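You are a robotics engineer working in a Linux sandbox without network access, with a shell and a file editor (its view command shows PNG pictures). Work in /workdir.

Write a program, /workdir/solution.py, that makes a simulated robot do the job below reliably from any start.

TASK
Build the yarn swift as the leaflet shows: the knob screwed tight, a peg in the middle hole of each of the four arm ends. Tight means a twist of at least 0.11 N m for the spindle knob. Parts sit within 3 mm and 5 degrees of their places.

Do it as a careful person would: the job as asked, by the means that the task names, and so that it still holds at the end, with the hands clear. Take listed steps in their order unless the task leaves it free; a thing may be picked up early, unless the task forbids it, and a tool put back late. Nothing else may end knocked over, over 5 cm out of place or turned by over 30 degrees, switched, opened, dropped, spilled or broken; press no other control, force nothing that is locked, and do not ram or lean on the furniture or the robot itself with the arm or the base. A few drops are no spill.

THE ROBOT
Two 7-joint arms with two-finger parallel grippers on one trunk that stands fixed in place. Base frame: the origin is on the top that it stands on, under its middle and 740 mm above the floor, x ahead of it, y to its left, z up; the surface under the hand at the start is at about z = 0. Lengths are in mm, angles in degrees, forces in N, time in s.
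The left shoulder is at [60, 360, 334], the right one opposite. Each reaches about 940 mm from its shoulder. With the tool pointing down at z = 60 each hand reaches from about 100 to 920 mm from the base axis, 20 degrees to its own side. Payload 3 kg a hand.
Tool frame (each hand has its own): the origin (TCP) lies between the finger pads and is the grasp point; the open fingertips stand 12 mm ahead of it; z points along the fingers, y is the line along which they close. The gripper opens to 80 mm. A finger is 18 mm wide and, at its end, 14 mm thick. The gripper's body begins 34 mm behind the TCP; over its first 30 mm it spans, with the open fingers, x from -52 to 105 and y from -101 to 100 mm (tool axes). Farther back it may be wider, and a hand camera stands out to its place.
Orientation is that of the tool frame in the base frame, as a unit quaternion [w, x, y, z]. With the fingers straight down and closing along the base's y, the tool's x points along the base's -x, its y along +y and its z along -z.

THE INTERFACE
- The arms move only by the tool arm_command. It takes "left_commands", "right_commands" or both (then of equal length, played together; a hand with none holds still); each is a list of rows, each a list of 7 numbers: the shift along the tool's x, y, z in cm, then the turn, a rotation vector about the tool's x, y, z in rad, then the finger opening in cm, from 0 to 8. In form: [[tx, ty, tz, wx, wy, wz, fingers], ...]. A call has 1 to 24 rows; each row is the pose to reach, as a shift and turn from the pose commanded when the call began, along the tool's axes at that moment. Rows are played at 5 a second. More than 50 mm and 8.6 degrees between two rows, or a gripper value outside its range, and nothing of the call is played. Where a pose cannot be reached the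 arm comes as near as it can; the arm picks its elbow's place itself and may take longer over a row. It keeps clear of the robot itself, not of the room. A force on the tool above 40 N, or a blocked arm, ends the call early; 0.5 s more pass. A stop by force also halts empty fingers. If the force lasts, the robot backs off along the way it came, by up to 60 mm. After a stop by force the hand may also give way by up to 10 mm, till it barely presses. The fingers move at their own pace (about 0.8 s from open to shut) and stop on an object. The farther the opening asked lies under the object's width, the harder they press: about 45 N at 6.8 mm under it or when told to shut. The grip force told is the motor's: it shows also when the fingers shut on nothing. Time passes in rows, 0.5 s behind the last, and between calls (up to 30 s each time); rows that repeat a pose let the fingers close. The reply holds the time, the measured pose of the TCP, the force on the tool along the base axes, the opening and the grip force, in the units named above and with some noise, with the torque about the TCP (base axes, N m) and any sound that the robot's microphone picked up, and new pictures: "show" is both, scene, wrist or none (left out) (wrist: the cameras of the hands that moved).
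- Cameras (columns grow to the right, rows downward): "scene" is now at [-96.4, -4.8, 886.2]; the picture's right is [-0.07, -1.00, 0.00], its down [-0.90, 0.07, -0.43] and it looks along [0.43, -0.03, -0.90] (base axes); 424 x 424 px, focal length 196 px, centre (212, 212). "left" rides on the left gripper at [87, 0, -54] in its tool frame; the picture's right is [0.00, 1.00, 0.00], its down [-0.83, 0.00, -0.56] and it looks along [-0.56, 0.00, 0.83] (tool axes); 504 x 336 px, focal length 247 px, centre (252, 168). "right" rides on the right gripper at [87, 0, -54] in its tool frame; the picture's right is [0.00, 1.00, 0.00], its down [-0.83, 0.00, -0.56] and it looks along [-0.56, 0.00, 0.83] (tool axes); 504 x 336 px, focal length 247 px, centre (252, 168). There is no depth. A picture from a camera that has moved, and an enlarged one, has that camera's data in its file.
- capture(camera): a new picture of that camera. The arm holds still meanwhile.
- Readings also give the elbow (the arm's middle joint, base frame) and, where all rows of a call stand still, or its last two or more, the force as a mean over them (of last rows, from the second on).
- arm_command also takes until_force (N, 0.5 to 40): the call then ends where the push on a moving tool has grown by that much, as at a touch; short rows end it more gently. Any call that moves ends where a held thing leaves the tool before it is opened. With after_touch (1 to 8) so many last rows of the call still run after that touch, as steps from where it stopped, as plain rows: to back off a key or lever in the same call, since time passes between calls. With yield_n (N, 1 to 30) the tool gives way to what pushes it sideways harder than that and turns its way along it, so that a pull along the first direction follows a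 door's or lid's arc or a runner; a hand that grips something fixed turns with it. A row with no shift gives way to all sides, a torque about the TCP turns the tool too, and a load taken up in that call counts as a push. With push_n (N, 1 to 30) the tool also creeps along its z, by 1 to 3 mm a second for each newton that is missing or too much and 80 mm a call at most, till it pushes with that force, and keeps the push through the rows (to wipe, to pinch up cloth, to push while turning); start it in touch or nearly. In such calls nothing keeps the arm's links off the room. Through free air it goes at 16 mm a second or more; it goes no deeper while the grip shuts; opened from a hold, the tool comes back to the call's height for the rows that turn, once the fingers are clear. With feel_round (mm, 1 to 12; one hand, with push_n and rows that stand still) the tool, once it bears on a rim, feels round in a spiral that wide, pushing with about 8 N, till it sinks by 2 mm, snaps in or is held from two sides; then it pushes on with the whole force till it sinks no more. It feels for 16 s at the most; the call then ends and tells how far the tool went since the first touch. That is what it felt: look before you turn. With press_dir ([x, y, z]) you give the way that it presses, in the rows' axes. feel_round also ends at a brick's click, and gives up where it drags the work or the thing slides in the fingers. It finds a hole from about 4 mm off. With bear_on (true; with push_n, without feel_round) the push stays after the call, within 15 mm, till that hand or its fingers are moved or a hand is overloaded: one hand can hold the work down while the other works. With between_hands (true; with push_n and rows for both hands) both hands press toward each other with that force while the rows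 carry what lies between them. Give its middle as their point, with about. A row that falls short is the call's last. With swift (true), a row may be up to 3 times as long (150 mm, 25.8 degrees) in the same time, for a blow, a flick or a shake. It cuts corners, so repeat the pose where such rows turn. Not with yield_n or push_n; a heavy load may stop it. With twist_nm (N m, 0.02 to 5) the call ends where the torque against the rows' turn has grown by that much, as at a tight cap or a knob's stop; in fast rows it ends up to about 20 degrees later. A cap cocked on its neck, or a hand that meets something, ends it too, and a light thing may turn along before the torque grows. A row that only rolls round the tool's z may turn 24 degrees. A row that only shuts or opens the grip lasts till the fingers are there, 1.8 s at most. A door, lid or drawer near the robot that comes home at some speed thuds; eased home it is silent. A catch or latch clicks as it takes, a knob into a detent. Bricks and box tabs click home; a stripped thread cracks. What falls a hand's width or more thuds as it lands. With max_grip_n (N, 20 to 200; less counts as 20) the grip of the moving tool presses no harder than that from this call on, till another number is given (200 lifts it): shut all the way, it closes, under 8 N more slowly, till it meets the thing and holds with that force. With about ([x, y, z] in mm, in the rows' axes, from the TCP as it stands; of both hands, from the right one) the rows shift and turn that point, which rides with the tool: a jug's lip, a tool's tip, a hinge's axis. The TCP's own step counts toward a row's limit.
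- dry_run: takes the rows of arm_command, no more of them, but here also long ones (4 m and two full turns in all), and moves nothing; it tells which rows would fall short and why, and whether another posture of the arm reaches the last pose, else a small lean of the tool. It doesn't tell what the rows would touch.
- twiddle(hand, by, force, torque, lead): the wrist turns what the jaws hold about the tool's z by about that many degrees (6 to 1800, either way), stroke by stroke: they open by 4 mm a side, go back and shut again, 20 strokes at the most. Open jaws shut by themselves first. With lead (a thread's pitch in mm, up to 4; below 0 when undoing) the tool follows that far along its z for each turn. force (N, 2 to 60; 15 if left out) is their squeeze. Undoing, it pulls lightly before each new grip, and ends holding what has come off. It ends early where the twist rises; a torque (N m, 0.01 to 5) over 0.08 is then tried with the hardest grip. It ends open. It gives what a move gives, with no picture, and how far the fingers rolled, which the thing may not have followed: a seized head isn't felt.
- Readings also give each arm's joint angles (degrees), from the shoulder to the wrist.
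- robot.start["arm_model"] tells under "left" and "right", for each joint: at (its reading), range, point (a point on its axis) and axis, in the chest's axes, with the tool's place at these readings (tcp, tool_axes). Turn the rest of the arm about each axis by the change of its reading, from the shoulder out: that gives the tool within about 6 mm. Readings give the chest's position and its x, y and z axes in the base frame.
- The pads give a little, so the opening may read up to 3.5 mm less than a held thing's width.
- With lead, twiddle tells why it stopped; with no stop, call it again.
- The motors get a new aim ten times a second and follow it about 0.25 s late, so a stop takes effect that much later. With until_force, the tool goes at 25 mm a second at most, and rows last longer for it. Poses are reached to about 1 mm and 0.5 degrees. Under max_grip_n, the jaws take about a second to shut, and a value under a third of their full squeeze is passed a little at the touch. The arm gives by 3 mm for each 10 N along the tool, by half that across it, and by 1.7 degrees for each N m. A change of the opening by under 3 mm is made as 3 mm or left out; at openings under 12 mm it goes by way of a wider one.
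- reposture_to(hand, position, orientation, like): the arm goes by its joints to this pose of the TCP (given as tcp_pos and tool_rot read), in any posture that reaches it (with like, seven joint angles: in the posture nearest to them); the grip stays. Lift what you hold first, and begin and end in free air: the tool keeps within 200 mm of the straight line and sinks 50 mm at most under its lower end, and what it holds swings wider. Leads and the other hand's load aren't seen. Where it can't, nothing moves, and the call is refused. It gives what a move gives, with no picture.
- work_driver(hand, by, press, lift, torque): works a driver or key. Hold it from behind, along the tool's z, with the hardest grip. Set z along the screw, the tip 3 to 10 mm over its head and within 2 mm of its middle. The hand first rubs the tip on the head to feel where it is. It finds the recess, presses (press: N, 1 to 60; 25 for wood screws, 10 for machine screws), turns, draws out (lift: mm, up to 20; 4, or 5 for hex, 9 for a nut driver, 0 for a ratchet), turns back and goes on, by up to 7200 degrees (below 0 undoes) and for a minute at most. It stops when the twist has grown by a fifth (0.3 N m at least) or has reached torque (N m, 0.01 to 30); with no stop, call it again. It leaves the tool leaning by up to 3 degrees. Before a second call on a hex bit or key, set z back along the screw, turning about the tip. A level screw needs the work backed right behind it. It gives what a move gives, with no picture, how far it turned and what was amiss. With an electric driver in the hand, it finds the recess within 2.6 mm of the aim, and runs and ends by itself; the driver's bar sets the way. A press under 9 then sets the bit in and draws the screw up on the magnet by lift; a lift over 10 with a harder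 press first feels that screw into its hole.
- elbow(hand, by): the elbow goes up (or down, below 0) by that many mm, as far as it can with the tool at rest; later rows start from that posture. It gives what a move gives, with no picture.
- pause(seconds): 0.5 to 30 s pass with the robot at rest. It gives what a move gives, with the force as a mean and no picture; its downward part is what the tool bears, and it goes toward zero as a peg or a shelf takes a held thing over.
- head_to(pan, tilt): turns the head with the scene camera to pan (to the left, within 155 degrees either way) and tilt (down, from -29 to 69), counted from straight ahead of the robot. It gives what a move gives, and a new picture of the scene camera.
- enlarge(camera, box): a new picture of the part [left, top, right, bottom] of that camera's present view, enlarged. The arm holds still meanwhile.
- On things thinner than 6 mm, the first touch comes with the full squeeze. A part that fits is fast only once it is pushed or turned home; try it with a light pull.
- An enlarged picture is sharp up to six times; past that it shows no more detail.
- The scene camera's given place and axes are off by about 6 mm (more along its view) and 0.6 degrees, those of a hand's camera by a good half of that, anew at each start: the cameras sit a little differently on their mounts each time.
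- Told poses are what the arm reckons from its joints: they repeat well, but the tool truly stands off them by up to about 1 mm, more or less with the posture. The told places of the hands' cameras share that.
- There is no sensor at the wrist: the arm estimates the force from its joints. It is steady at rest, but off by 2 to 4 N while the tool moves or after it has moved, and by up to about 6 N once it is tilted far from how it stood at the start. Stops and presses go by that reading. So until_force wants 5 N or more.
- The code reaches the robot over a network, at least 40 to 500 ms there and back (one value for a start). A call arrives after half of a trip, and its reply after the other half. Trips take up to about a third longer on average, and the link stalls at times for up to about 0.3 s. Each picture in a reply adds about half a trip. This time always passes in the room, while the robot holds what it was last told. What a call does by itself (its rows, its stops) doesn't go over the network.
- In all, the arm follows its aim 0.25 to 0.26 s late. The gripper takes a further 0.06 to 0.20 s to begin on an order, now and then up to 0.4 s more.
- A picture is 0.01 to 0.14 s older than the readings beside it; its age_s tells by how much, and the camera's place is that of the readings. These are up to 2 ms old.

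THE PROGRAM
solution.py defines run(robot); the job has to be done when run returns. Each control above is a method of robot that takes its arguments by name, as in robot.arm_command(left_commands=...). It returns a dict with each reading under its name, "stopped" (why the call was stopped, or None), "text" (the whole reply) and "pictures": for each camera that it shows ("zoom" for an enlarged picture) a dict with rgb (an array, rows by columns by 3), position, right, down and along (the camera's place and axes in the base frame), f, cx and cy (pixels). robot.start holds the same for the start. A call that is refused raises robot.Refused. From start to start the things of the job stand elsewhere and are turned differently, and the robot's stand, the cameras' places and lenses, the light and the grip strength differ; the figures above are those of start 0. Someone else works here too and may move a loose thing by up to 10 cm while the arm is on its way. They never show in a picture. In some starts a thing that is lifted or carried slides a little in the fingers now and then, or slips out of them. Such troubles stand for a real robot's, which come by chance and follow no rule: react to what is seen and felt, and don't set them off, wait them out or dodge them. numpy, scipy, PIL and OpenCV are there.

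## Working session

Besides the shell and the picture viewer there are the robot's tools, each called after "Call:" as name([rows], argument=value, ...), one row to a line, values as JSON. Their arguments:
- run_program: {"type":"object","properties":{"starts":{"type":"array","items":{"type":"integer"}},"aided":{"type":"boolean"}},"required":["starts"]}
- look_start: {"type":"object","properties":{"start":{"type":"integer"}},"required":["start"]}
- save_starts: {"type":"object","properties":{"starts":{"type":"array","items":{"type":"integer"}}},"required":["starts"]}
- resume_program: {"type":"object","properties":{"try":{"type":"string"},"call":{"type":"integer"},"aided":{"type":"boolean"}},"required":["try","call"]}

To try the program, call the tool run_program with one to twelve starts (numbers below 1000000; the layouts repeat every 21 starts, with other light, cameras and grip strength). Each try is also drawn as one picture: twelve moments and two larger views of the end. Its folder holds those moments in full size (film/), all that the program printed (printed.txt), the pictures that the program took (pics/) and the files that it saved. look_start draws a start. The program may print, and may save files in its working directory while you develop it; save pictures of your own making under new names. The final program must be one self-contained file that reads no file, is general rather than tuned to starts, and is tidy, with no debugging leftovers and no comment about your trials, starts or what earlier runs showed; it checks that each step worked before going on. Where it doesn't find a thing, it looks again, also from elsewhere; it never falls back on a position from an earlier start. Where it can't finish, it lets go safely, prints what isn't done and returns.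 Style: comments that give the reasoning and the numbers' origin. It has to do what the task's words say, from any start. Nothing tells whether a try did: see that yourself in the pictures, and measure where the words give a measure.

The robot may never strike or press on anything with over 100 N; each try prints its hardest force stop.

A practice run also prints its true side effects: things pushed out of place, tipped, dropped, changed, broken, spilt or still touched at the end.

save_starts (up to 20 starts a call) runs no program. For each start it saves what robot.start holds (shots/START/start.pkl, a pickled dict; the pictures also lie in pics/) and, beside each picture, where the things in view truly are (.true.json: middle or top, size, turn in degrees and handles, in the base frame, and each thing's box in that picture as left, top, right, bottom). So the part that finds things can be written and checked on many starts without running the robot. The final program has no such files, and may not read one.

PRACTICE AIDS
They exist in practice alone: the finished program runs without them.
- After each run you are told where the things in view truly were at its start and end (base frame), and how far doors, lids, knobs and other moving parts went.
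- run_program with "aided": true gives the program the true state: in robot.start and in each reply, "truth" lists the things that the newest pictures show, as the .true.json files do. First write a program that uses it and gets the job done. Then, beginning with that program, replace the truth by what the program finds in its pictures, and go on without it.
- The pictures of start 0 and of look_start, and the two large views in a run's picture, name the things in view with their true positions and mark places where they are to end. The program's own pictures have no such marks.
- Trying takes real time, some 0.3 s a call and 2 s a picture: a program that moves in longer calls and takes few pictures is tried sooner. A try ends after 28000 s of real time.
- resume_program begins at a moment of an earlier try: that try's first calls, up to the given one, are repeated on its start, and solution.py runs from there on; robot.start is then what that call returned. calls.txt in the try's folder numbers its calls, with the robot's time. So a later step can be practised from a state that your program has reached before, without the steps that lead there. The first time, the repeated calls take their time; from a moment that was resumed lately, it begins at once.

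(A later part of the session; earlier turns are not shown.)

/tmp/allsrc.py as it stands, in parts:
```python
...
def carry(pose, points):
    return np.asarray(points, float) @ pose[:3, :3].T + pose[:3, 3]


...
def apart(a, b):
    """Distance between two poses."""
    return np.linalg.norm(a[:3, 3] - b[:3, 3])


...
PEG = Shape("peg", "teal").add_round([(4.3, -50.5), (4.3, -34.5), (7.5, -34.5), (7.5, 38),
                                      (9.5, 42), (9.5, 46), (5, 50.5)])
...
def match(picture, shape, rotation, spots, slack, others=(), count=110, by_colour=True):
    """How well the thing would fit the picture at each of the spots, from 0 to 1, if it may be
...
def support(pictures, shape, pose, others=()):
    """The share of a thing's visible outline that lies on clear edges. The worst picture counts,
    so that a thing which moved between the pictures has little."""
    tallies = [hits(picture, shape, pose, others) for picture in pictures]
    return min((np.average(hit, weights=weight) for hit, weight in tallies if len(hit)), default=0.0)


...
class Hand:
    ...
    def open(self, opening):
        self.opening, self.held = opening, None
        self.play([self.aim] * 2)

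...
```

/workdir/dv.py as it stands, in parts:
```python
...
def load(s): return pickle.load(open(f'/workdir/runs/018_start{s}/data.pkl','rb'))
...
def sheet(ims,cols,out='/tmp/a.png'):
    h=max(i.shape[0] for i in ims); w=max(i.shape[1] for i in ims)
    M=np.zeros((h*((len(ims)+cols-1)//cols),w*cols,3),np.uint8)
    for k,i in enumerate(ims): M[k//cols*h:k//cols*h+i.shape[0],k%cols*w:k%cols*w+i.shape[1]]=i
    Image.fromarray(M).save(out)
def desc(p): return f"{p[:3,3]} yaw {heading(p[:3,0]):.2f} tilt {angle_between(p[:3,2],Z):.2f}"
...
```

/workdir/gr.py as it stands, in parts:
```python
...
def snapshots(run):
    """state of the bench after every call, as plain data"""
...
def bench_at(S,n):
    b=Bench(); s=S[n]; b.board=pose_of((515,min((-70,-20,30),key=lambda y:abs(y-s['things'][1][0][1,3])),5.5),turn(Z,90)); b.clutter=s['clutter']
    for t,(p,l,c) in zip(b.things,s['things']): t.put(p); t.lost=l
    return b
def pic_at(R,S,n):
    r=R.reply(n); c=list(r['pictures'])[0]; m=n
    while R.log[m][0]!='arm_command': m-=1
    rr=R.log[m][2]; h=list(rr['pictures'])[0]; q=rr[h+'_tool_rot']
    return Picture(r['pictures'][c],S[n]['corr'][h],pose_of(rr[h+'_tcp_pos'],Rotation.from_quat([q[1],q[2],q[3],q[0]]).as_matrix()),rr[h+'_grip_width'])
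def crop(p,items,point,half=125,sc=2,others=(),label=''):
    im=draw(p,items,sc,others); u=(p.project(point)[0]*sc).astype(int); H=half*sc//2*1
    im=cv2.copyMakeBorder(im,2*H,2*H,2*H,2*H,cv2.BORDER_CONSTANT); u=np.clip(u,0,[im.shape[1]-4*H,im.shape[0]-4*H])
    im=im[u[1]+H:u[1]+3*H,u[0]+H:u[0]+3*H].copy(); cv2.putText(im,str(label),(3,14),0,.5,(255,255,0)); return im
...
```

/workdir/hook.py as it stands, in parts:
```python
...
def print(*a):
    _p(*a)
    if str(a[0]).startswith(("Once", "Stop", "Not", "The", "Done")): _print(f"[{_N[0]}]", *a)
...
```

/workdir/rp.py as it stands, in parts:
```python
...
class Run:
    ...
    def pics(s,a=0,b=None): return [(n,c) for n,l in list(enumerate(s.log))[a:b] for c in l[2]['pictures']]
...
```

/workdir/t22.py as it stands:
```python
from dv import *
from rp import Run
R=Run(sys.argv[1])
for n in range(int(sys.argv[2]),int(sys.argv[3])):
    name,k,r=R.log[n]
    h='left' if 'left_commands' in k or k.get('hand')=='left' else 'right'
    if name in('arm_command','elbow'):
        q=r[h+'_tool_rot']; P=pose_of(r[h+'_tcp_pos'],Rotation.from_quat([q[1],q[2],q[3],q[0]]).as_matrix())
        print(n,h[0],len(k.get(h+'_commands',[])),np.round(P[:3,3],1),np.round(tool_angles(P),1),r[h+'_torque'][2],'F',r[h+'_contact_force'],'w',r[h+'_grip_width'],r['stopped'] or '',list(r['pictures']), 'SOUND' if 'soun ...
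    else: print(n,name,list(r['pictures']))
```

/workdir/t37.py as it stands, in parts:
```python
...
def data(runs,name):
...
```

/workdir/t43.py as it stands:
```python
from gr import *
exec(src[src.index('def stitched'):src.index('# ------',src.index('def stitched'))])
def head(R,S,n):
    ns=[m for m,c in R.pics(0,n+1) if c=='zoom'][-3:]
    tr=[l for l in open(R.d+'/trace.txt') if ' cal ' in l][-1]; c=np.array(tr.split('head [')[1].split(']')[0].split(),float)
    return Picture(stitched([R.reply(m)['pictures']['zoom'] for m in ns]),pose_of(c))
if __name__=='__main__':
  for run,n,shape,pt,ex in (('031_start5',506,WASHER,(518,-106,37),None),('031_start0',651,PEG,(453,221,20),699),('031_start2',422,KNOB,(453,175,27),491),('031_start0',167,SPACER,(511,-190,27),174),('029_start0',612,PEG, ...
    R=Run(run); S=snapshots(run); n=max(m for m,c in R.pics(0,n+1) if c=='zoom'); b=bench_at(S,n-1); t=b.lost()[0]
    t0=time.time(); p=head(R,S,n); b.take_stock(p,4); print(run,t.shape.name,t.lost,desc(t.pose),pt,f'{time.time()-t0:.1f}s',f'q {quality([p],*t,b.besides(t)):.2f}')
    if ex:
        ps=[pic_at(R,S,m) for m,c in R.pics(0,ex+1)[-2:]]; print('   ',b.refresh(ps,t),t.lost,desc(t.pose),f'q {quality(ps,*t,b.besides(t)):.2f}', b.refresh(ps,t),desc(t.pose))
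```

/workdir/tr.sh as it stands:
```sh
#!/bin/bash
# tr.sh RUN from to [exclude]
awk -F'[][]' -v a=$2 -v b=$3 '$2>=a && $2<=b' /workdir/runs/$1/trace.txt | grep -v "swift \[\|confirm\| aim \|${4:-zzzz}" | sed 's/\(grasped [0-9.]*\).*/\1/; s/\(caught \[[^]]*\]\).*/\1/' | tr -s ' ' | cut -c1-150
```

Call:
run_program(starts=[0,2,4,5])

```text
start 0: the program ran to its end; ended at 1556 s after 973 calls; force stops 0; side effects: none; picture: runs/032_start0/film.png
truly, at the start (base frame, mm): cross foot middle [410.0, -315.0, 22.0], turned 90.0 degrees; swift spacer middle [515.0, -230.0, 31.0], turned 90.0 degrees; swift arm middle [620.0, -256.0, 20.0], turned 90.0 degrees; nylon washer middle [515.0, -310.0, 15.0], turned 90.0 degrees; swift arm middle [620.0, 216.0, 20.0], turned 90.0 degrees; nylon washer middle [407.0, -56.0, 15.0], turned -30.0 degrees; yarn peg middle [415.0, 170.0, 66.0], turned 90.0 degrees; yarn peg middle [415.0, 228.0, 66.0], turned 90.0 degrees; yarn peg middle [415.0, 286.0, 66.0], turned 90.0 degrees; yarn peg middle [415.0, 344.0, 66.0], turned 90.0 degrees; spindle knob middle [515.0, 280.0, 22.0], turned 90.0 degrees; swift foot with spindle middle [515.0, -20.0, 67.0], turned 90.0 degrees; grey project board middle [515.0, -20.0, 16.0], turned 90.0 degrees; yarn swift leaflet middle [208.0, -31.0, 133.0], turned 80.0 degrees
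truly, at the end (base frame, mm): cross foot middle [514.0, -138.0, 22.0], turned 178.0 degrees; swift spacer middle [514.0, -138.0, 53.0], turned 147.0 degrees; swift arm middle [514.0, -138.0, 90.0], turned 75.0 degrees; nylon washer middle [514.0, -137.0, 77.0], turned 113.0 degrees; swift arm middle [514.0, -138.0, 90.0], turned -15.0 degrees; yarn peg middle [499.0, -3.0, 52.0], turned -93.0 degrees; yarn peg middle [473.0, -288.0, 133.0], turned -14.0 degrees; yarn peg middle [364.0, -98.0, 133.0], turned -47.0 degrees; yarn peg middle [663.0, -178.0, 133.0], turned -71.0 degrees; spindle knob middle [513.0, -138.0, 119.0], turned 58.0 degrees; orange t-shirt middle [338.0, 569.0, 31.0], its own corners (two of the hem, then the upper outer ends) [[327.0, 601.0, 9.0], [320.0, 575.0, 1.0], [252.0, 511.0, 1.0], [438.0, 597.0, 2.0]], the middle of its top edge [355.0, 526.0, 2.0], 22% lying open
[524] The knob holds against 0.37 N m.
[582] Once more: forced drop of the peg.
[629] Once more: the peg is not where it was.
[773] Once more: the peg is not where it was.
[825] Once more: there is no way to take the peg as it lies.
[834] Once more: the peg is not where it was.
[842] Once more: the peg is not where it was.
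[858] Once more: the peg has moved.
[873] Once more: the peg is not where it was.
[890] Once more: the peg is not where it was.
[898] Once more: the peg is not where it was.
[938] Once more: the peg does not sit in its place.
[955] Once more: the peg is not where it was.
[962] Once more: the peg is not where it was.
[970] Once more: the peg is not where it was.
[970] Stopped: a step has failed twelve times.
[973] Not done: an arm end has no peg.
calls 973 cpu 160

start 2: the program ran to its end; ended at 751 s after 517 calls; force stops 0; side effects: none; picture: runs/032_start2/film.png
truly, at the start (base frame, mm): cross foot middle [410.0, -315.0, 22.0], turned 90.0 degrees; swift spacer middle [515.0, -230.0, 31.0], turned 90.0 degrees; swift arm middle [601.0, -375.0, 20.0], turned 83.0 degrees; nylon washer middle [515.0, -310.0, 15.0], turned 90.0 degrees; swift arm middle [620.0, 216.0, 20.0], turned 90.0 degrees; nylon washer middle [294.0, 239.0, 4.0], turned -50.0 degrees; yarn peg middle [415.0, 170.0, 66.0], turned 90.0 degrees; yarn peg middle [415.0, 228.0, 66.0], turned 90.0 degrees; yarn peg middle [415.0, 286.0, 66.0], turned 90.0 degrees; yarn peg middle [415.0, 344.0, 66.0], turned 90.0 degrees; spindle knob middle [474.0, 273.0, 22.0], turned 5.0 degrees; swift foot with spindle middle [515.0, -20.0, 67.0], turned 90.0 degrees; grey project board middle [515.0, -20.0, 16.0], turned 90.0 degrees
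truly, at the end (base frame, mm): cross foot middle [515.0, -20.0, 22.0], turned 180.0 degrees; swift arm middle [515.0, -20.0, 90.0], turned 135.0 degrees; swift arm middle [515.0, -19.0, 90.0], turned 45.0 degrees; nylon washer middle [515.0, -20.0, 103.0], turned 10.0 degrees; yarn peg middle [415.0, 170.0, 66.0], turned 90.0 degrees; yarn peg middle [415.0, 228.0, 66.0], turned 90.0 degrees; yarn peg middle [415.0, 286.0, 66.0], turned 90.0 degrees; yarn peg middle [415.0, 344.0, 66.0], turned 90.0 degrees; spindle knob middle [449.0, 173.0, 22.0], turned 179.0 degrees; orange t-shirt middle [338.0, 569.0, 31.0], its own corners (two of the hem, then the upper outer ends) [[327.0, 601.0, 9.0], [320.0, 575.0, 1.0], [252.0, 511.0, 1.0], [438.0, 597.0, 2.0]], the middle of its top edge [355.0, 526.0, 2.0], 22% lying open
[373] Once more: forced drop of the knob.
[391] Once more: the knob is not where it was.
[399] Once more: the knob is not where it was.
[417] Once more: the knob is not where it was.
[425] Once more: the knob is not where it was.
[444] Once more: the knob is not where it was.
[452] Once more: the knob is not where it was.
[471] Once more: the knob is not where it was.
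[479] Once more: the knob is not where it was.
[498] Once more: the knob is not where it was.
[506] Once more: the knob is not where it was.
[514] Once more: the knob is not where it was.
[514] Stopped: a step has failed twelve times.
[517] Not done: the knob is not on the spindle; the knob is not tight; an arm end has no peg; an arm end has no peg; an arm end has no peg; an arm end has no peg.
calls 517 cpu 76

start 4: the program ran to its end; ended at 2222 s after 1372 calls; force stops 0; side effects: none; picture: runs/032_start4/film.png
truly, at the start (base frame, mm): cross foot middle [410.0, -315.0, 22.0], turned 90.0 degrees; swift spacer middle [515.0, -230.0, 31.0], turned 90.0 degrees; swift arm middle [627.0, -354.0, 20.0], turned 76.0 degrees; nylon washer middle [515.0, -310.0, 15.0], turned 90.0 degrees; swift arm middle [620.0, 216.0, 20.0], turned 90.0 degrees; nylon washer middle [324.0, 155.0, 4.0], turned 0.0 degrees; yarn peg middle [415.0, 170.0, 66.0], turned 90.0 degrees; yarn peg middle [415.0, 228.0, 66.0], turned 90.0 degrees; yarn peg middle [415.0, 286.0, 66.0], turned 90.0 degrees; yarn peg middle [415.0, 344.0, 66.0], turned 90.0 degrees; spindle knob middle [515.0, 280.0, 22.0], turned 90.0 degrees; swift foot with spindle middle [515.0, -20.0, 67.0], turned 90.0 degrees; grey project board middle [515.0, -20.0, 16.0], turned 90.0 degrees
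truly, at the end (base frame, mm): cross foot middle [515.0, -20.0, 22.0], turned -179.0 degrees; swift spacer middle [516.0, -20.0, 53.0], turned 22.0 degrees; swift arm middle [515.0, -20.0, 90.0], turned 53.0 degrees; swift arm middle [515.0, -20.0, 90.0], turned -37.0 degrees; nylon washer middle [516.0, -20.0, 77.0], turned 52.0 degrees; yarn peg middle [639.0, -113.0, 133.0], turned 22.0 degrees; yarn peg middle [422.0, -144.0, 133.0], turned -128.0 degrees; yarn peg middle [392.0, 73.0, 133.0], turned -118.0 degrees; yarn peg middle [561.0, 220.0, 19.0], turned -179.0 degrees; spindle knob middle [516.0, -20.0, 119.0], turned 59.0 degrees; orange t-shirt middle [339.0, 569.0, 31.0], its own corners (two of the hem, then the upper outer ends) [[327.0, 601.0, 9.0], [320.0, 575.0, 1.0], [252.0, 511.0, 1.0], [438.0, 596.0, 2.0]], the middle of its top edge [355.0, 525.0, 2.0], 22% lying open
[625] The knob holds against 0.58 N m.
[669] Once more: forced drop of the peg.
[733] Once more: the peg is not where it was.
[750] Once more: the peg is not where it was.
[767] Once more: the peg is not where it was.
[784] Once more: the peg is not where it was.
[801] Once more: the peg is not where it was.
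[818] Once more: the peg is not where it was.
[881] Once more: the peg is not where it was.
[896] Once more: the peg is not where it was.
[911] Once more: the peg is not where it was.
[925] Once more: the peg is not where it was.
[939] Once more: the peg is not where it was.
[943] Once more: the peg is not where it was.
[970] Once more: there is no way to take the peg as it lies.
[978] Once more: the peg is not where it was.
[986] Once more: the peg is not where it was.
[994] Once more: the peg is not where it was.
[1002] Once more: the peg is not where it was.
[1074] Once more: the peg does not sit in its place.
[1088] Once more: the peg is not where it was.
[1102] Once more: the peg is not where it was.
[1109] Once more: the peg is not where it was.
[1143] Once more: the peg is not where it was.
[1199] Once more: the peg is not where it was.
[1230] Once more: the peg is not where it was.
[1260] Once more: there is no way to take the peg as it lies.
[1302] Once more: the peg does not sit in its place.
[1319] Once more: the peg is not where it was.
[1351] Once more: there is no way to take the peg as it lies.
[1369] Once more: the peg has moved.
[1369] Stopped: a step has failed twelve times.
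[1372] Not done: an arm end has no peg.
calls 1372 cpu 253

start 5: the program ran to its end; ended at 2089 s after 1214 calls; force stops 0; side effects: none; picture: runs/032_start5/film.png
truly, at the start (base frame, mm): cross foot middle [410.0, -315.0, 22.0], turned 90.0 degrees; swift spacer middle [515.0, -230.0, 31.0], turned 90.0 degrees; swift arm middle [645.0, -274.0, 20.0], turned 80.0 degrees; nylon washer middle [515.0, -310.0, 15.0], turned 90.0 degrees; swift arm middle [620.0, 216.0, 20.0], turned 90.0 degrees; nylon washer middle [319.0, -105.0, 4.0], turned -86.0 degrees; yarn peg middle [415.0, 170.0, 66.0], turned 90.0 degrees; yarn peg middle [415.0, 228.0, 66.0], turned 90.0 degrees; yarn peg middle [415.0, 286.0, 66.0], turned 90.0 degrees; yarn peg middle [415.0, 344.0, 66.0], turned 90.0 degrees; spindle knob middle [515.0, 280.0, 22.0], turned 90.0 degrees; swift foot with spindle middle [515.0, -20.0, 67.0], turned 90.0 degrees; grey project board middle [515.0, -20.0, 16.0], turned 90.0 degrees
truly, at the end (base frame, mm): cross foot middle [515.0, -20.0, 22.0], turned -179.0 degrees; swift spacer middle [516.0, -20.0, 53.0], turned 177.0 degrees; swift arm middle [515.0, -20.0, 90.0], turned 137.0 degrees; nylon washer middle [515.0, -20.0, 103.0], turned 152.0 degrees; swift arm middle [515.0, -20.0, 90.0], turned 46.0 degrees; yarn peg middle [628.0, -126.0, 133.0], turned 47.0 degrees; yarn peg middle [409.0, -132.0, 133.0], turned 17.0 degrees; yarn peg middle [623.0, 92.0, 133.0], turned 46.0 degrees; yarn peg middle [402.0, 86.0, 133.0], turned 46.0 degrees; spindle knob middle [515.0, -20.0, 119.0], turned 59.0 degrees; orange t-shirt middle [339.0, 569.0, 31.0], its own corners (two of the hem, then the upper outer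 ends) [[327.0, 601.0, 9.0], [320.0, 575.0, 1.0], [252.0, 511.0, 1.0], [438.0, 596.0, 2.0]], the middle of its top edge [355.0, 525.0, 2.0], 22% lying open
[188] Once more: the washer slipped out of the fingers.
[221] Once more: forced drop of the washer.
[282] Once more: the cross foot slipped out of the fingers.
[397] Once more: the cross foot slipped out of the fingers.
[416] Once more: the washer is not where it was.
[725] Once more: the washer slipped out of the fingers.
[1036] The knob holds against 0.34 N m.
[1214] The swift is built.
calls 1214 cpu 115
```

```bash
cd /workdir; (python3 gr.py 032_start0 032_start5 &) ; python3 gr.py 032_start2 032_start4; ./tr.sh 032_start2 370 430; ./tr.sh 032_start0 580 975 "in hand\|sits peg True\|grasped\|inserted"
```

```text
[373] Once more: forced drop of the knob.
[378] seek knob None
[384] survey lost: []
[391] Once more: the knob is not where it was.
[399] Once more: the knob is not where it was.
[404] seek knob None
[410] survey lost: []
[417] Once more: the knob is not where it was.
[425] Once more: the knob is not where it was.
[430] seek knob None
[582] Once more: forced drop of the peg.
[586] seek peg None
[592] survey lost: ['peg']
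[629] Once more: the peg is not where it was.
[637] examine peg [414.9 228. 65.5] yaw 0.0 tilt 0.0 moved [-0.1 0.1 -0. ] lost []
[641] plan right cost 1.8 open 27 pick [414.9 228. 92. 105. -0. -0. ] place [ 626.6 -127.2 160. 60.8 0. 0. ]
[670] home [515.2 -19.1 22. ] yaw 90.4 tilt 0.0 -> [515.2 -19.1 22. ] yaw 90.4 tilt 0.0 of [515. -19.9 22. ] yaw 90.0 tilt 0.0
[678] examine peg [414.8 285.8 65.5] yaw 0.4 tilt 0.0 moved [ 0.1 -0.5 0. ] lost []
[679] plan left cost 2.7 open 27 pick [414.8 285.8 94. -44.6 16. 0. ] place [ 406.7 -129.8 162. -119.4 16. -0. ]
[705] home [516.2 -20. 22. ] yaw 90.3 tilt 0.0 -> [516.2 -20. 22. ] yaw 90.3 tilt 0.0 of [515. -19.9 22. ] yaw 90.0 tilt 0.0
[710] examine peg [414.9 343.8 65.5] yaw -0.7 tilt 0.0 moved [ 0.3 -0.4 -0. ] lost []
[711] plan left cost 2.6 open 27 pick [414.9 343.8 94. -0.7 16. -0. ] place [ 623.8 91.6 162. -103.9 16. -0. ]
[740] home [516. -19.7 22. ] yaw 90.2 tilt 0.0 -> [516. -19.7 22. ] yaw 90.2 tilt 0.0 of [515. -19.9 22. ] yaw 90.0 tilt 0.0
[747] examine peg [418.6 76. 19.5] yaw -173.1 tilt 90.0 moved [ 0.5 -1.3 0. ] lost []
[766] swung to 0.5
[773] Once more: the peg is not where it was.
[781] examine peg [419.3 75.1 19.5] yaw -173.3 tilt 90.0 moved [-0.2 -0.2 -0.5] lost []
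[796] carried [515.5 -19.4 22. ] yaw 90.3 tilt 0.0 -> [ 514.1 -140.7 22. ] yaw 90.2 tilt 0.0 goal [ 514.9 -139.9 22. ] yaw 90.0 tilt 0.0
[803] examine peg [419.2 75.8 19.5] yaw -173.0 tilt 90.0 moved [-0.1 0.7 0. ] lost []
[804] plan right cost 20.7 open 27 pick [416.1 101. 25.4 97. 10. -0. ] place [565.4 180. 25.4 -0. 10. 0. ]
[825] put down peg [541.3 179.1 21.1] yaw 90.0 tilt 90.0
[825] Once more: there is no way to take the peg as it lies.
[834] Once more: the peg is not where it was.
[842] Once more: the peg is not where it was.
[850] examine peg [540. 179.1 19.5] yaw 89.1 tilt 90.0 moved [ 0.3 -0.7 -0.9] lost []
[851] plan left cost 13.2 open 27 pick [ 568.6 178.6 27. -180.9 -34. 0. ] place [ 504.5 7.6 162.2 -117.7 56. 0. ]
[858] Once more: the peg has moved.
[863] seek peg None
[869] survey lost: []
[873] Once more: the peg is not where it was.
[877] seek peg None
[884] survey lost: []
[890] Once more: the peg is not where it was.
[898] Once more: the peg is not where it was.
[906] examine peg [540. 179.4 19.5] yaw 88.9 tilt 90.0 moved [ 0.3 -0.3 0.2] lost []
[907] plan left cost 13.3 open 27 pick [ 568.6 178.8 27. -181.1 -34. -0. ] place [ 505.4 7.8 162.2 -117.7 56. 0. ]
[936] sits peg False [-0.5 -0.6 -0.1] tilt 1.7 q 0.04
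[938] seek peg None
[938] Once more: the peg does not sit in its place.
[942] seek peg None
[948] survey lost: []
[955] Once more: the peg is not where it was.
[962] Once more: the peg is not where it was.
[970] Once more: the peg is not where it was.
[970] Stopped: a step has failed twelve times.
[973] Not done: an arm end has no peg.
```

```bash
cd /workdir && ./tr.sh 032_start4 665 1372 "in hand\|sits peg True\|grasped\|home\|not where\|seek peg None\|survey lost: \[\]"; cat > t46.py <<'E'
from t43 import *
ims=[]
for run,n,pt in (('032_start2',391,(449,173,22)),('032_start0',629,(419,76,20)),('032_start0',834,(540,179,20)),('032_start0',955,(499,-3,52)),('032_start4',733,None),('032_start4',978,None)):
    R=Run(run); S=snapshots(run); ms=[m for m,c in R.pics(0,n+1)[-2:]]; b=bench_at(S,ms[0]-1); b2=bench_at(S,n)
    ch=[(x,y) for x,y in zip(b.things,b2.things) if apart(x.pose,y.pose)>3 or x.lost!=y.lost]
    print(run,n,[(x.shape.name,desc(x.pose),desc(y.pose),y.lost) for x,y in ch])
    for m in ms:
        p=pic_at(R,S,m); ims.append(crop(p,[tuple(x) for x,y in ch],np.array(pt if pt else ch[0][0].position,float),150,2,label=f'{run[-1]}:{m}'))
sheet(ims,4)
E
python3 t46.py
```

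```text
[669] Once more: forced drop of the peg.
[686] examine peg [415.2 227.4 65.5] yaw -0.7 tilt 0.0 moved [ 0.2 -0.4 0. ] lost ['peg']
[687] plan left cost 3.5 open 27 pick [415.2 227.4 94. -30.7 16. 0. ] place [ 627.7 -124.9 162. -163. 16. -0. ]
[713] inserted entry 16 end 0.0 at -0.1 off [0.1 0.3] caught []
[835] examine peg [415.3 285.2 65.5] yaw 0.2 tilt 0.0 moved [ 0.1 -0.4 0. ] lost ['peg']
[836] plan left cost 21.9 open 27 pick [415.3 285.2 94.6 15.2 24. 0. ] place [ 409.6 -134.1 162.6 -117.9 24. -0. ]
[863] inserted entry 16 end 0.0 at -1.0 off [-0.1 0. ] caught []
[949] examine peg [553.1 -37.5 108. ] yaw -166.2 tilt 89.9 moved [-1.8 -3.8 0.5] lost []
[950] plan right cost 39.4 open 21 pick [558.8 -60.7 115.9 -76.2 2.1 0. ] place [ 570. -226.1 27.5 89.9 2. 0. ]
[970] put down peg [ 570.3 -249.3 18.4] yaw 0.2 tilt 89.9
[970] Once more: there is no way to take the peg as it lies.
[1010] examine peg [ 569.9 -248.3 19.6] yaw -1.6 tilt 86.7 moved [ 4.7 -1.9 -0. ] lost []
[1011] plan right cost 14.1 open 27 pick [ 569.2 -277.7 27.7 -93.7 46.7 3. ] place [622.8 87.8 163.3 107. -40. -0. ]
[1034] inserted entry 16 end 0.0 at -1.1 off [ 0.3 -0.2] caught []
[1044] examine peg [415.2 343.5 65.5] yaw -0.0 tilt 0.0 moved [-0. -0. 0.] lost []
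[1045] plan left cost 2.4 open 27 pick [415.2 343.5 94. -0. 16. 0. ] place [401.1 86.3 162. -43. 16. 0. ]
[1068] inserted entry 16 end 0.0 at 0.6 off [ 0.7 -0.6] caught []
[1072] sits peg False [ 0.2 -0.3 -0.1] tilt 1.8 q 0.00
[1074] Once more: the peg does not sit in its place.
[1117] examine peg [473.1 10. 66.8] yaw 0.5 tilt 18.6 moved [ 5. -13.4 1.3] lost []
[1136] swung to 11.4
[1151] examine peg [509.1 32.4 61.8] yaw 0.1 tilt 17.0 moved [ 8.6 -10.1 -2.8] lost []
[1168] swung to 52.8
[1175] examine peg [484.9 3.8 75. ] yaw 1.8 tilt 36.0 moved [-24.2 -28.6 13.2] lost []
[1192] swung to 5.6
[1207] examine peg [508. 54.4 65.7] yaw -0.3 tilt 13.9 moved [ 0.1 10.8 0.6] lost []
[1223] swung to -38.1
[1236] examine peg [579.4 65.7 107. ] yaw -37.0 tilt 89.6 moved [-1.4 1. -0.6] lost []
[1238] plan left cost 45.4 open 21 pick [565. 46.6 115.1 53. -1.6 -0. ] place [560.1 244. 27.5 -90.2 -2. -0. ]
[1260] put down peg [560.5 219.2 19.9] yaw 179.8 tilt 90.1
[1260] Once more: there is no way to take the peg as it lies.
[1268] examine peg [557.9 219.2 19.5] yaw -180.0 tilt 90.0 moved [-2.6 -0. -0.4] lost []
[1269] plan left cost 14.3 open 27 pick [557.9 248.7 26.6 90. 50. -0. ] place [ 612.4 109.3 163. -126.8 -40. 0. ]
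[1296] inserted entry 16 end 0.0 at 1.8 off [0.5 0.4] caught []
[1300] sits peg False [-0.5 -0.8 3.2] tilt 2.4 q 0.00
[1302] Once more: the peg does not sit in its place.
[1327] examine peg [582.9 61. 106.6] yaw -30.7 tilt 89.8 moved [ 1.9 -1. 0.9] lost []
[1329] plan left cost 46.1 open 21 pick [570.7 40.5 114.7 59.3 -1.8 0. ] place [560. 243.9 27.5 -90.1 -2. -0. ]
[1351] put down peg [559.9 220.1 20.4] yaw 179.7 tilt 90.2
[1351] Once more: there is no way to take the peg as it lies.
[1359] examine peg [559.7 220.4 21.9] yaw -178.1 tilt 84.6 moved [-0.2 0.4 1.6] lost []
[1360] plan left cost 11.6 open 27 pick [558.8 249. 27. -88. -28.6 0.3] place [608.6 100.8 162.4 -97. 56. 0. ]
[1369] Once more: the peg has moved.
[1369] Stopped: a step has failed twelve times.
[1372] Not done: an arm end has no peg.
032_start2 391 [('knob', '[615.56 102.07  23.11] yaw -12.92 tilt 34.87', '[450.59 172.49  21.35] yaw 11.09 tilt 0.06', False)]
032_start0 629 [('peg', '[434.62 214.8   81.62] yaw 0.00 tilt 0.03', '[419.65  71.39  19.14] yaw -172.49 tilt 90.03', False)]
032_start0 834 []
032_start0 955 [('peg', '[590.41   2.47  19.86] yaw 63.46 tilt 90.26', '[476.47  -1.28 107.57] yaw 102.90 tilt 89.95', False)]
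032_start4 733 [('peg', '[401.42 279.89  83.91] yaw -0.01 tilt 2.22', '[401.42 279.89  83.91] yaw -0.01 tilt 2.22', True)]
032_start4 978 [('peg', '[ 570.31 -249.27   18.38] yaw 0.23 tilt 89.90', '[ 565.72 -248.41   19.87] yaw 4.64 tilt 89.99', False)]
```

View /tmp/a.png

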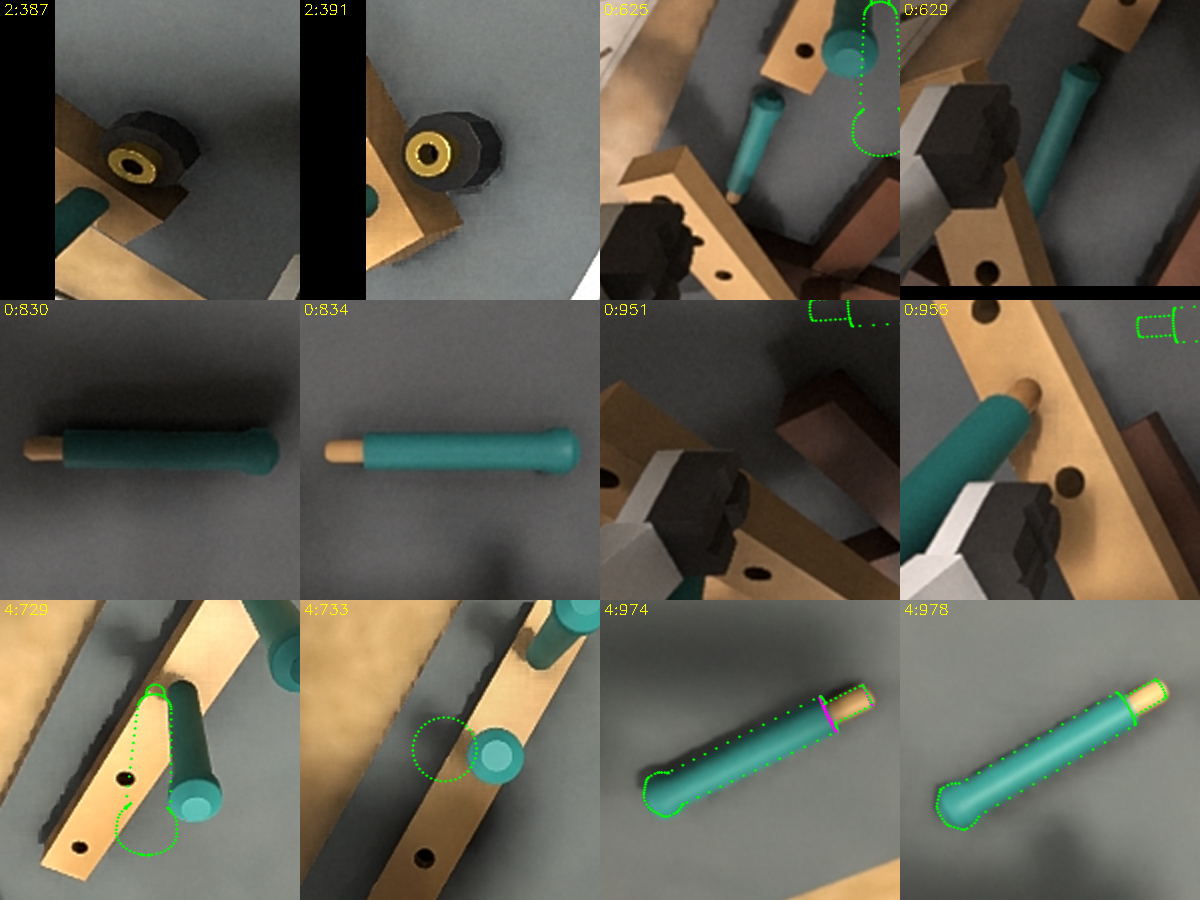

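```bash
cd /workdir && cat > t47.py <<'E'
import pickle,glob,numpy as np,re
for d in sorted(glob.glob('runs/02[6-9]_*')+glob.glob('runs/03[1-9]_*')+glob.glob('runs/0[4-9]*')):
    try: L=pickle.load(open(d+'/log.pkl','rb')); T=open(d+'/trace.txt').read().split('\n')
    except Exception: continue
    out=[]; name=''; g=0
    for l in T:
        m=re.match(r'\[(\d+)\]',l)
        if not m: continue
        n=int(m[1])
        if ' examine ' in l: name=l.split('examine ')[1].split(' [')[0]
        if ' grasped ' in l: g=n
        if ' in hand ' in l:
            v=[float(x) for x in re.findall(r'-?\d+\.\d*',l)]
            if np.linalg.norm(v[:3])>3.5 or abs(v[4])>4: 
                if name not in('peg','knob') or np.linalg.norm(v[:3])>6: out.append(f'{name} slid {v[0]:.0f},{v[2]:.0f},{v[4]:.0f}deg')
        if 'slipped out' in l:
            r=L[n][2]; s='left' if 'left_commands' in L[n][1] else 'right'
            out.append(f"{name} OUT [{n}] t {r['clock']-L[g][2]['clock']:.1f} dz {r[s+'_tcp_pos'][2]-L[g][2][s+'_tcp_pos'][2]:.0f} dxy {np.hypot(*np.subtract(r[s+'_tcp_pos'],L[g][2][s+'_tcp_pos'])[:2]):.0f}")
    if out: print(d[5:],out)
E
python3 t47.py; ./tr.sh 032_start5 180 460 "grasped\|sits\|survey lost: \[\]"
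```

```text
026_start2 ['washer slid 0,0,-5deg']
027_start5 ['arm slid -6,7,-7deg']
027_start6 ['washer slid -1,2,-13deg', 'washer slid -1,1,-12deg', 'washer slid 0,1,-12deg', 'washer OUT [429] t 4.9 dz 131 dxy 169']
028_start23 ['washer slid -6,6,-6deg', 'washer slid 3,-2,8deg']
028_start3 ['washer OUT [211] t 6.2 dz 142 dxy 130', 'washer OUT [381] t 2.7 dz 131 dxy 0']
029_start28 ['peg slid 3,-5,-2deg']
029_start3 ['washer OUT [197] t 4.7 dz 141 dxy 113']
031_start2 ['washer slid -0,0,-5deg']
031_start4 ['cross foot OUT [141] t 1.8 dz 84 dxy 1']
032_start0 ['peg slid -18,14,-2deg']
032_start2 ['washer slid 1,-0,-8deg']
032_start4 ['arm slid -4,5,-4deg', 'peg slid 3,6,-11deg']
032_start5 ['washer OUT [188] t 5.3 dz 143 dxy 73', 'washer OUT [282] t 2.6 dz 127 dxy 1', 'washer slid 12,-23,27deg', 'washer OUT [397] t 16.0 dz 119 dxy 325', 'washer OUT [725] t 2.9 dz 131 dxy 1']
[188] Once more: the washer slipped out of the fingers.
[193] seek washer None
[206] examine washer [368.8 -71.1 15. ] yaw -0.1 tilt 0.0 moved [-0.7 0.8 3.1] lost []
[210] plan left cost 3.8 open 50 pick [368.8 -71.1 27.2 -90.1 40. -0. ] place [ 515.3 -20.5 89.2 -120.2 40. 0. ]
[221] Once more: forced drop of the washer.
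[225] seek washer None
[231] survey lost: ['washer']
[242] examine washer [471.2 -36.3 36.4] yaw -0.3 tilt 0.1 moved [-0.3 0.1 0.4] lost []
[243] plan right cost 6.3 open 44 pick [515.6 -19.9 72.6 104.8 50. 0. ] place [ 420. -120. 50.6 15. 50. 0. ]
[259] in hand [-0.4 0.6 0.6] [-0.1 1.1 -0.1] s 0.89
[264] put down spacer [ 419.9 -120.2 30.6] yaw -150.0 tilt 0.4
[272] examine washer [471.3 -36.3 36.4] yaw -0.3 tilt 0.1 moved [ 0.1 -0. 0. ] lost []
[273] plan right cost 10.1 open 46 pick [570.6 -20.1 32.9 -0.2 44. -0. ] place [ 410. -275. 32.9 90. 44. 0. ]
[282] Once more: the cross foot slipped out of the fingers.
[287] seek cross foot (array([-0.8, 0. , -1.5]), '[514.7 -23.5 20.5] yaw 179.2 tilt 179.8')
[294] examine spacer [ 421.5 -120.4 31. ] yaw -150.0 tilt 0.0 moved [ 0.6 -0.7 -0. ] lost []
[295] plan right cost 5.0 open 44 pick [ 421.5 -120.4 50.9 -45. 42. 0. ] place [515.8 -24.1 72.9 104.4 42. 0. ]
[309] in hand [ 0.3 -0.9 0.5] [-0. 0.1 -0. ] s 0.94
[337] inserted entry 89 end 14.1 at 14.5 off [ 0. -0.1] caught []
[349] examine washer [472.5 -60.4 15. ] yaw 0.0 tilt 0.0 moved [-0.5 -0.2 1.1] lost []
[350] plan right cost 4.7 open 44 pick [514.8 -19.8 72.6 -30.3 50. -0. ] place [ 420. -140. 50.6 59.9 50. 0. ]
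[364] in hand [-1.4 0.3 1.1] [ 0.1 -0.5 0.2] s 0.93
[369] put down spacer [ 419.8 -139.8 30.2] yaw 89.7 tilt 0.2
[377] examine washer [472.3 -60.3 15. ] yaw 0.0 tilt 0.0 moved [-0.2 0.1 -0. ] lost []
[378] plan right cost 10.2 open 46 pick [569.8 -20.1 32.9 -0.3 44. -0. ] place [ 410.1 -295. 32.9 89.9 44. -0. ]
[394] in hand [ 12.2 -0.1 -22.7] [ 0.1 27.4 -0.4] s 0.98
[397] Once more: the cross foot slipped out of the fingers.
[403] seek cross foot None
[416] Once more: the washer is not where it was.
[424] examine washer [430.8 -58. 15. ] yaw -0.0 tilt 0.0 moved [-0.3 -0.2 1. ] lost []
[428] plan left cost 18.7 open 50 pick [426.8 -57.9 24.2 -0. 0. 0. ] place [ 558. -216.5 24.2 -60. 0. -0. ]
[440] in hand [ 0. -0. -0.1] [-0.1 0.2 0. ] s 1.00
[445] put down washer [ 560.2 -220.6 15.1] yaw -60.2 tilt 0.1
[452] examine cross foot [ 407.9 -354. 22. ] yaw 89.5 tilt 180.0 moved [-4.8 1.8 5.3] lost []
[453] plan right cost 4.9 open 46 pick [ 408.2 -319. 33. 89.5 36. 0. ] place [506.8 -19.2 33. -3.1 36. -0. ]
```

```bash
cd /workdir && ./tr.sh 032_start4 1010 1074; ./tr.sh 032_start4 1269 1300;  ./tr.sh 032_start0 907 936; grep " aim " runs/032_start4/trace.txt | tail -5; python3 t22.py 032_start4 1056 1069 | cut -c1-120; cat t37.py
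```

```text
[1010] examine peg [ 569.9 -248.3 19.6] yaw -1.6 tilt 86.7 moved [ 4.7 -1.9 -0. ] lost []
[1011] plan right cost 14.1 open 27 pick [ 569.2 -277.7 27.7 -93.7 46.7 3. ] place [622.8 87.8 163.3 107. -40. -0. ]
[1021] grasped 14.2
[1026] in hand [ 0. -0.5 0. ] [ 0. -2.8 0.3] s 0.92
[1034] inserted entry 16 end 0.0 at -1.1 off [ 0.3 -0.2] caught []
[1038] sits peg True [ 0.5 -0.5 1. ] tilt 0.1 q 0.85
[1038] home [514.4 -19.4 22. ] yaw 90.5 tilt 0.0 -> [514.4 -19.4 22. ] yaw 90.5 tilt 0.0 of [515.3 -20.3 22. ] yaw 90.0 tilt 0.0
[1044] examine peg [415.2 343.5 65.5] yaw -0.0 tilt 0.0 moved [-0. -0. 0.] lost []
[1045] plan left cost 2.4 open 27 pick [415.2 343.5 94. -0. 16. 0. ] place [401.1 86.3 162. -43. 16. 0. ]
[1053] grasped 15.0
[1057] in hand [ 2.7 -0.9 6.2] [ -0.2 -10.7 -0.1] s 0.81
[1068] inserted entry 16 end 0.0 at 0.6 off [ 0.7 -0.6] caught []
[1072] sits peg False [ 0.2 -0.3 -0.1] tilt 1.8 q 0.00
[1074] seek peg None
[1074] Once more: the peg does not sit in its place.
[1269] plan left cost 14.3 open 27 pick [557.9 248.7 26.6 90. 50. -0. ] place [ 612.4 109.3 163. -126.8 -40. 0. ]
[1281] grasped 14.2
[1286] in hand [ 0.7 -0. 0.8] [-0.4 2.9 0.2] s 0.88
[1296] inserted entry 16 end 0.0 at 1.8 off [0.5 0.4] caught []
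[1300] sits peg False [-0.5 -0.8 3.2] tilt 2.4 q 0.00
[907] plan left cost 13.3 open 27 pick [ 568.6 178.8 27. -181.1 -34. -0. ] place [ 505.4 7.8 162.2 -117.7 56. 0. ]
[915] grasped 13.9
[920] in hand [-18.3 -0.1 13.8] [-0.2 -2.4 -0.4] s 1.00
[932] inserted entry 16 end 0.0 at -0.6 off [-0.3 0.3] caught []
[936] sits peg False [-0.5 -0.6 -0.1] tilt 1.7 q 0.04
[701]   aim [ 1.2 -0.3  0. ]
[854]   aim [-0.   0.7  0. ]
[1027]   aim [ 0.2 -0.7  0. ]
[1058]   aim [ 0.6 -1.4 -0. ]
[1287]   aim [0.3 1.1 0. ]
1056 l 7 [410.6  76.1 192. ] [-43.   15.6  -0. ] 0.12 F [0.8, -1.1, 0.4] w 15.0  [] 
1057 l 1 [410.6  76.3 192.3] [-42.9  15.6  -0.1] 0.11 F [0.8, -1.1, 0.4] w 15.0  ['left'] 
1058 enlarge ['zoom']
1059 l 2 [410.   78.9 185.6] [-43.1  26.3  -0. ] 0.26 F [2.2, 0.0, -1.1] w 15.0  [] 
1060 l 1 [409.8  77.8 185.5] [-43.1  26.3  -0. ] 0.25 F [2.1, 0.0, -1.3] w 15.0  [] 
1061 l 3 [409.7  77.2 182.3] [-43.1  26.3  -0. ] 0.4 F [1.6, 0.4, -0.7] w 15.0  [] 
1062 l 2 [410.1  77.5 179.8] [-43.1  26.3  -0. ] 0.27 F [1.5, -0.2, -0.3] w 15.0  [] 
1063 l 2 [409.8  77.2 177.3] [-43.1  26.3  -0. ] 0.26 F [0.5, 0.2, -0.1] w 15.0  [] 
1064 l 2 [410.1  77.4 174.8] [-43.1  26.3  -0. ] 0.33 F [0.3, 0.2, 0.4] w 15.0  [] 
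1065 l 2 [410.1  77.3 172.2] [-43.1  26.3  -0. ] 0.26 F [0.2, 0.3, 0.4] w 15.0  [] 
1066 l 2 [410.2  77.2 169.9] [-43.1  26.3  -0. ] 0.1 F [0.6, 0.0, 0.5] w 15.0  [] 
1067 l 2 [410.5  77.  167.4] [-43.1  26.3  -0. ] 0.24 F [0.9, -0.9, 0.2] w 15.0  [] 
1068 l 2 [410.4  77.2 166.3] [-43.1  26.3  -0. ] 0.25 F [0.5, -0.5, 0.8] w 15.0  [] 
from gr import *
import re
def cases(run,name):
    cur=None
    for l in open(f'runs/{run}/trace.txt'):
        if 'examine' in l: cur=l.split('examine ')[1].split(' [')[0]
        if 'in hand' in l and cur==name: yield int(l[1:l.index(']')])
def data(runs,name):
    out=[]
    for run in runs:
        R=Run(run); S=snapshots(run)
        for n in cases(run,name):
            p=pic_at(R,S,n); h,i=list(S[n-1]['held'].items())[0]
            def tool(m):
                r=R.log[m][2]; q=r[h+'_tool_rot']; return pose_of(r[h+'_tcp_pos'],Rotation.from_quat([q[1],q[2],q[3],q[0]]).as_matrix())
            prior=tool(n)@inverse(tool(n-1))@S[n-1]['things'][i][0]
            out.append((f'{run[9:]}:{n}{h[0]}',p,tool(n),prior,S[n]['things'][i][0]))
    return out
if __name__=='__main__':
    D=data(['029_start28','029_start3','029_start1'],'peg'); ims=[]
    for lab,p,tool,prior,fit in D:
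        if lab.split(':')[1] in ('737l',) or lab[-1]=='r' and lab[0]=='3':
            for pose in (prior,fit): ims.append(crop(p,[(PEG,pose)],carry(prior,25*Z),130,3,label=lab))
    sheet(ims[:2]+ims[-2:],4); print([d[0] for d in D])
```

```bash
cd /workdir && cat > t48.py <<'E'
from t37 import *
D=data(['032_start4','032_start0'],'peg'); ims=[]
for lab,p,tool,prior,fit in D:
    if lab[2:-1] in ('1057','1286','920'):
        for pose in (prior,fit): ims.append(crop(p,[(PEG,pose)],carry(prior,5*Z),190,3,label=lab+f' {support([p],PEG,pose):.2f}'))
sheet(ims[0::2]+ims[1::2],3)
E
python3 t48.py; python3 t22.py 032_start4 1286 1297 | cut -c1-90;  python3 t22.py 032_start0 920 933 | cut -c1-90
```

```text
1286 l 1 [603.7  97.8 193. ] [-127.1  -40.2   -0.1] -0.01 F [0.5, -0.1, -0.1] w 14.2  ['le
1287 enlarge ['zoom']
1288 l 2 [614.4 111.7 183.8] [-126.9  -42.7    0.3] 0.0 F [0.8, 0.3, 0.2] w 14.2  [] 
1289 l 1 [614.4 112.7 183.2] [-126.7  -42.8    0.5] 0.06 F [0.9, 0.3, -0.2] w 14.2  [] 
1290 l 3 [614.2 112.6 180. ] [-126.9  -42.8    0.4] 0.0 F [1.1, 0.4, 0.8] w 14.2  [] 
1291 l 2 [614.2 112.6 177. ] [-126.8  -42.9    0.4] 0.03 F [1.7, 0.3, 0.2] w 14.2  [] 
1292 l 2 [614.2 112.9 173.9] [-126.8  -42.9    0.4] 0.16 F [1.8, 0.8, 0.8] w 14.2  [] 
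1293 l 2 [614.4 112.8 170.3] [-126.8  -42.9    0.4] 0.07 F [1.4, 0.3, 1.0] w 14.2  [] 
1294 l 3 [614.4 112.9 167.9] [-126.9  -42.8    0.4] 0.11 F [1.3, 0.3, 1.8] w 14.2  [] 
1295 l 2 [614.7 112.7 166.2] [-126.9  -43.     0.4] 0.12 F [1.3, 0.0, 4.2] w 14.2  [] 
1296 l 2 [614.9 112.8 165.3] [-126.9  -43.     0.4] 0.19 F [1.1, 0.3, 6.7] w 14.2  [] 
920 l 1 [498.8  -4.  192.6] [-117.4   55.8   -0.5] 0.29 F [-0.9, -1.3, 1.4] w 13.9  ['left
921 enlarge ['zoom']
922 l 1 [503.8   5.1 205.2] [-118.7   58.3    1. ] 0.2 F [-0.2, -1.1, 1.0] w 13.9  [] 
923 l 1 [503.7   5.  204.8] [-118.6   58.4    0.9] 0.14 F [-0.7, -1.0, 0.8] w 13.9  [] 
924 l 1 [502.6   4.9 205.1] [-118.7   58.3    1. ] 0.05 F [-1.3, -1.0, 1.1] w 13.9  [] 
925 l 1 [502.7   4.9 205. ] [-118.7   58.3    1. ] 0.04 F [-1.4, -0.9, 1.1] w 13.9  [] 
926 l 2 [502.5   5.3 201.9] [-118.6   58.4    0.9] 0.28 F [-1.1, -1.8, 2.5] w 13.9  [] 
927 l 2 [502.6   5.  198.9] [-118.6   58.4    0.9] 0.31 F [-0.9, -2.0, 2.5] w 13.9  [] 
928 l 2 [502.6   5.1 196. ] [-118.6   58.4    0.9] 0.32 F [0.0, -1.1, 1.8] w 13.9  [] 
929 l 2 [502.5   5.  193.1] [-118.6   58.4    0.9] 0.43 F [0.8, -0.8, 2.6] w 13.9  [] 
930 l 2 [502.9   5.1 190.3] [-118.6   58.4    0.9] 0.4 F [-0.5, -2.1, 2.5] w 13.9  [] 
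931 l 2 [502.8   5.2 187.2] [-118.8   58.3    1.2] 0.21 F [-1.8, -1.8, 2.1] w 13.9  [] 
932 l 2 [502.8   5.3 184.2] [-118.7   58.3    1. ] 0.15 F [-0.4, -1.6, 3.3] w 13.9  [] 
```

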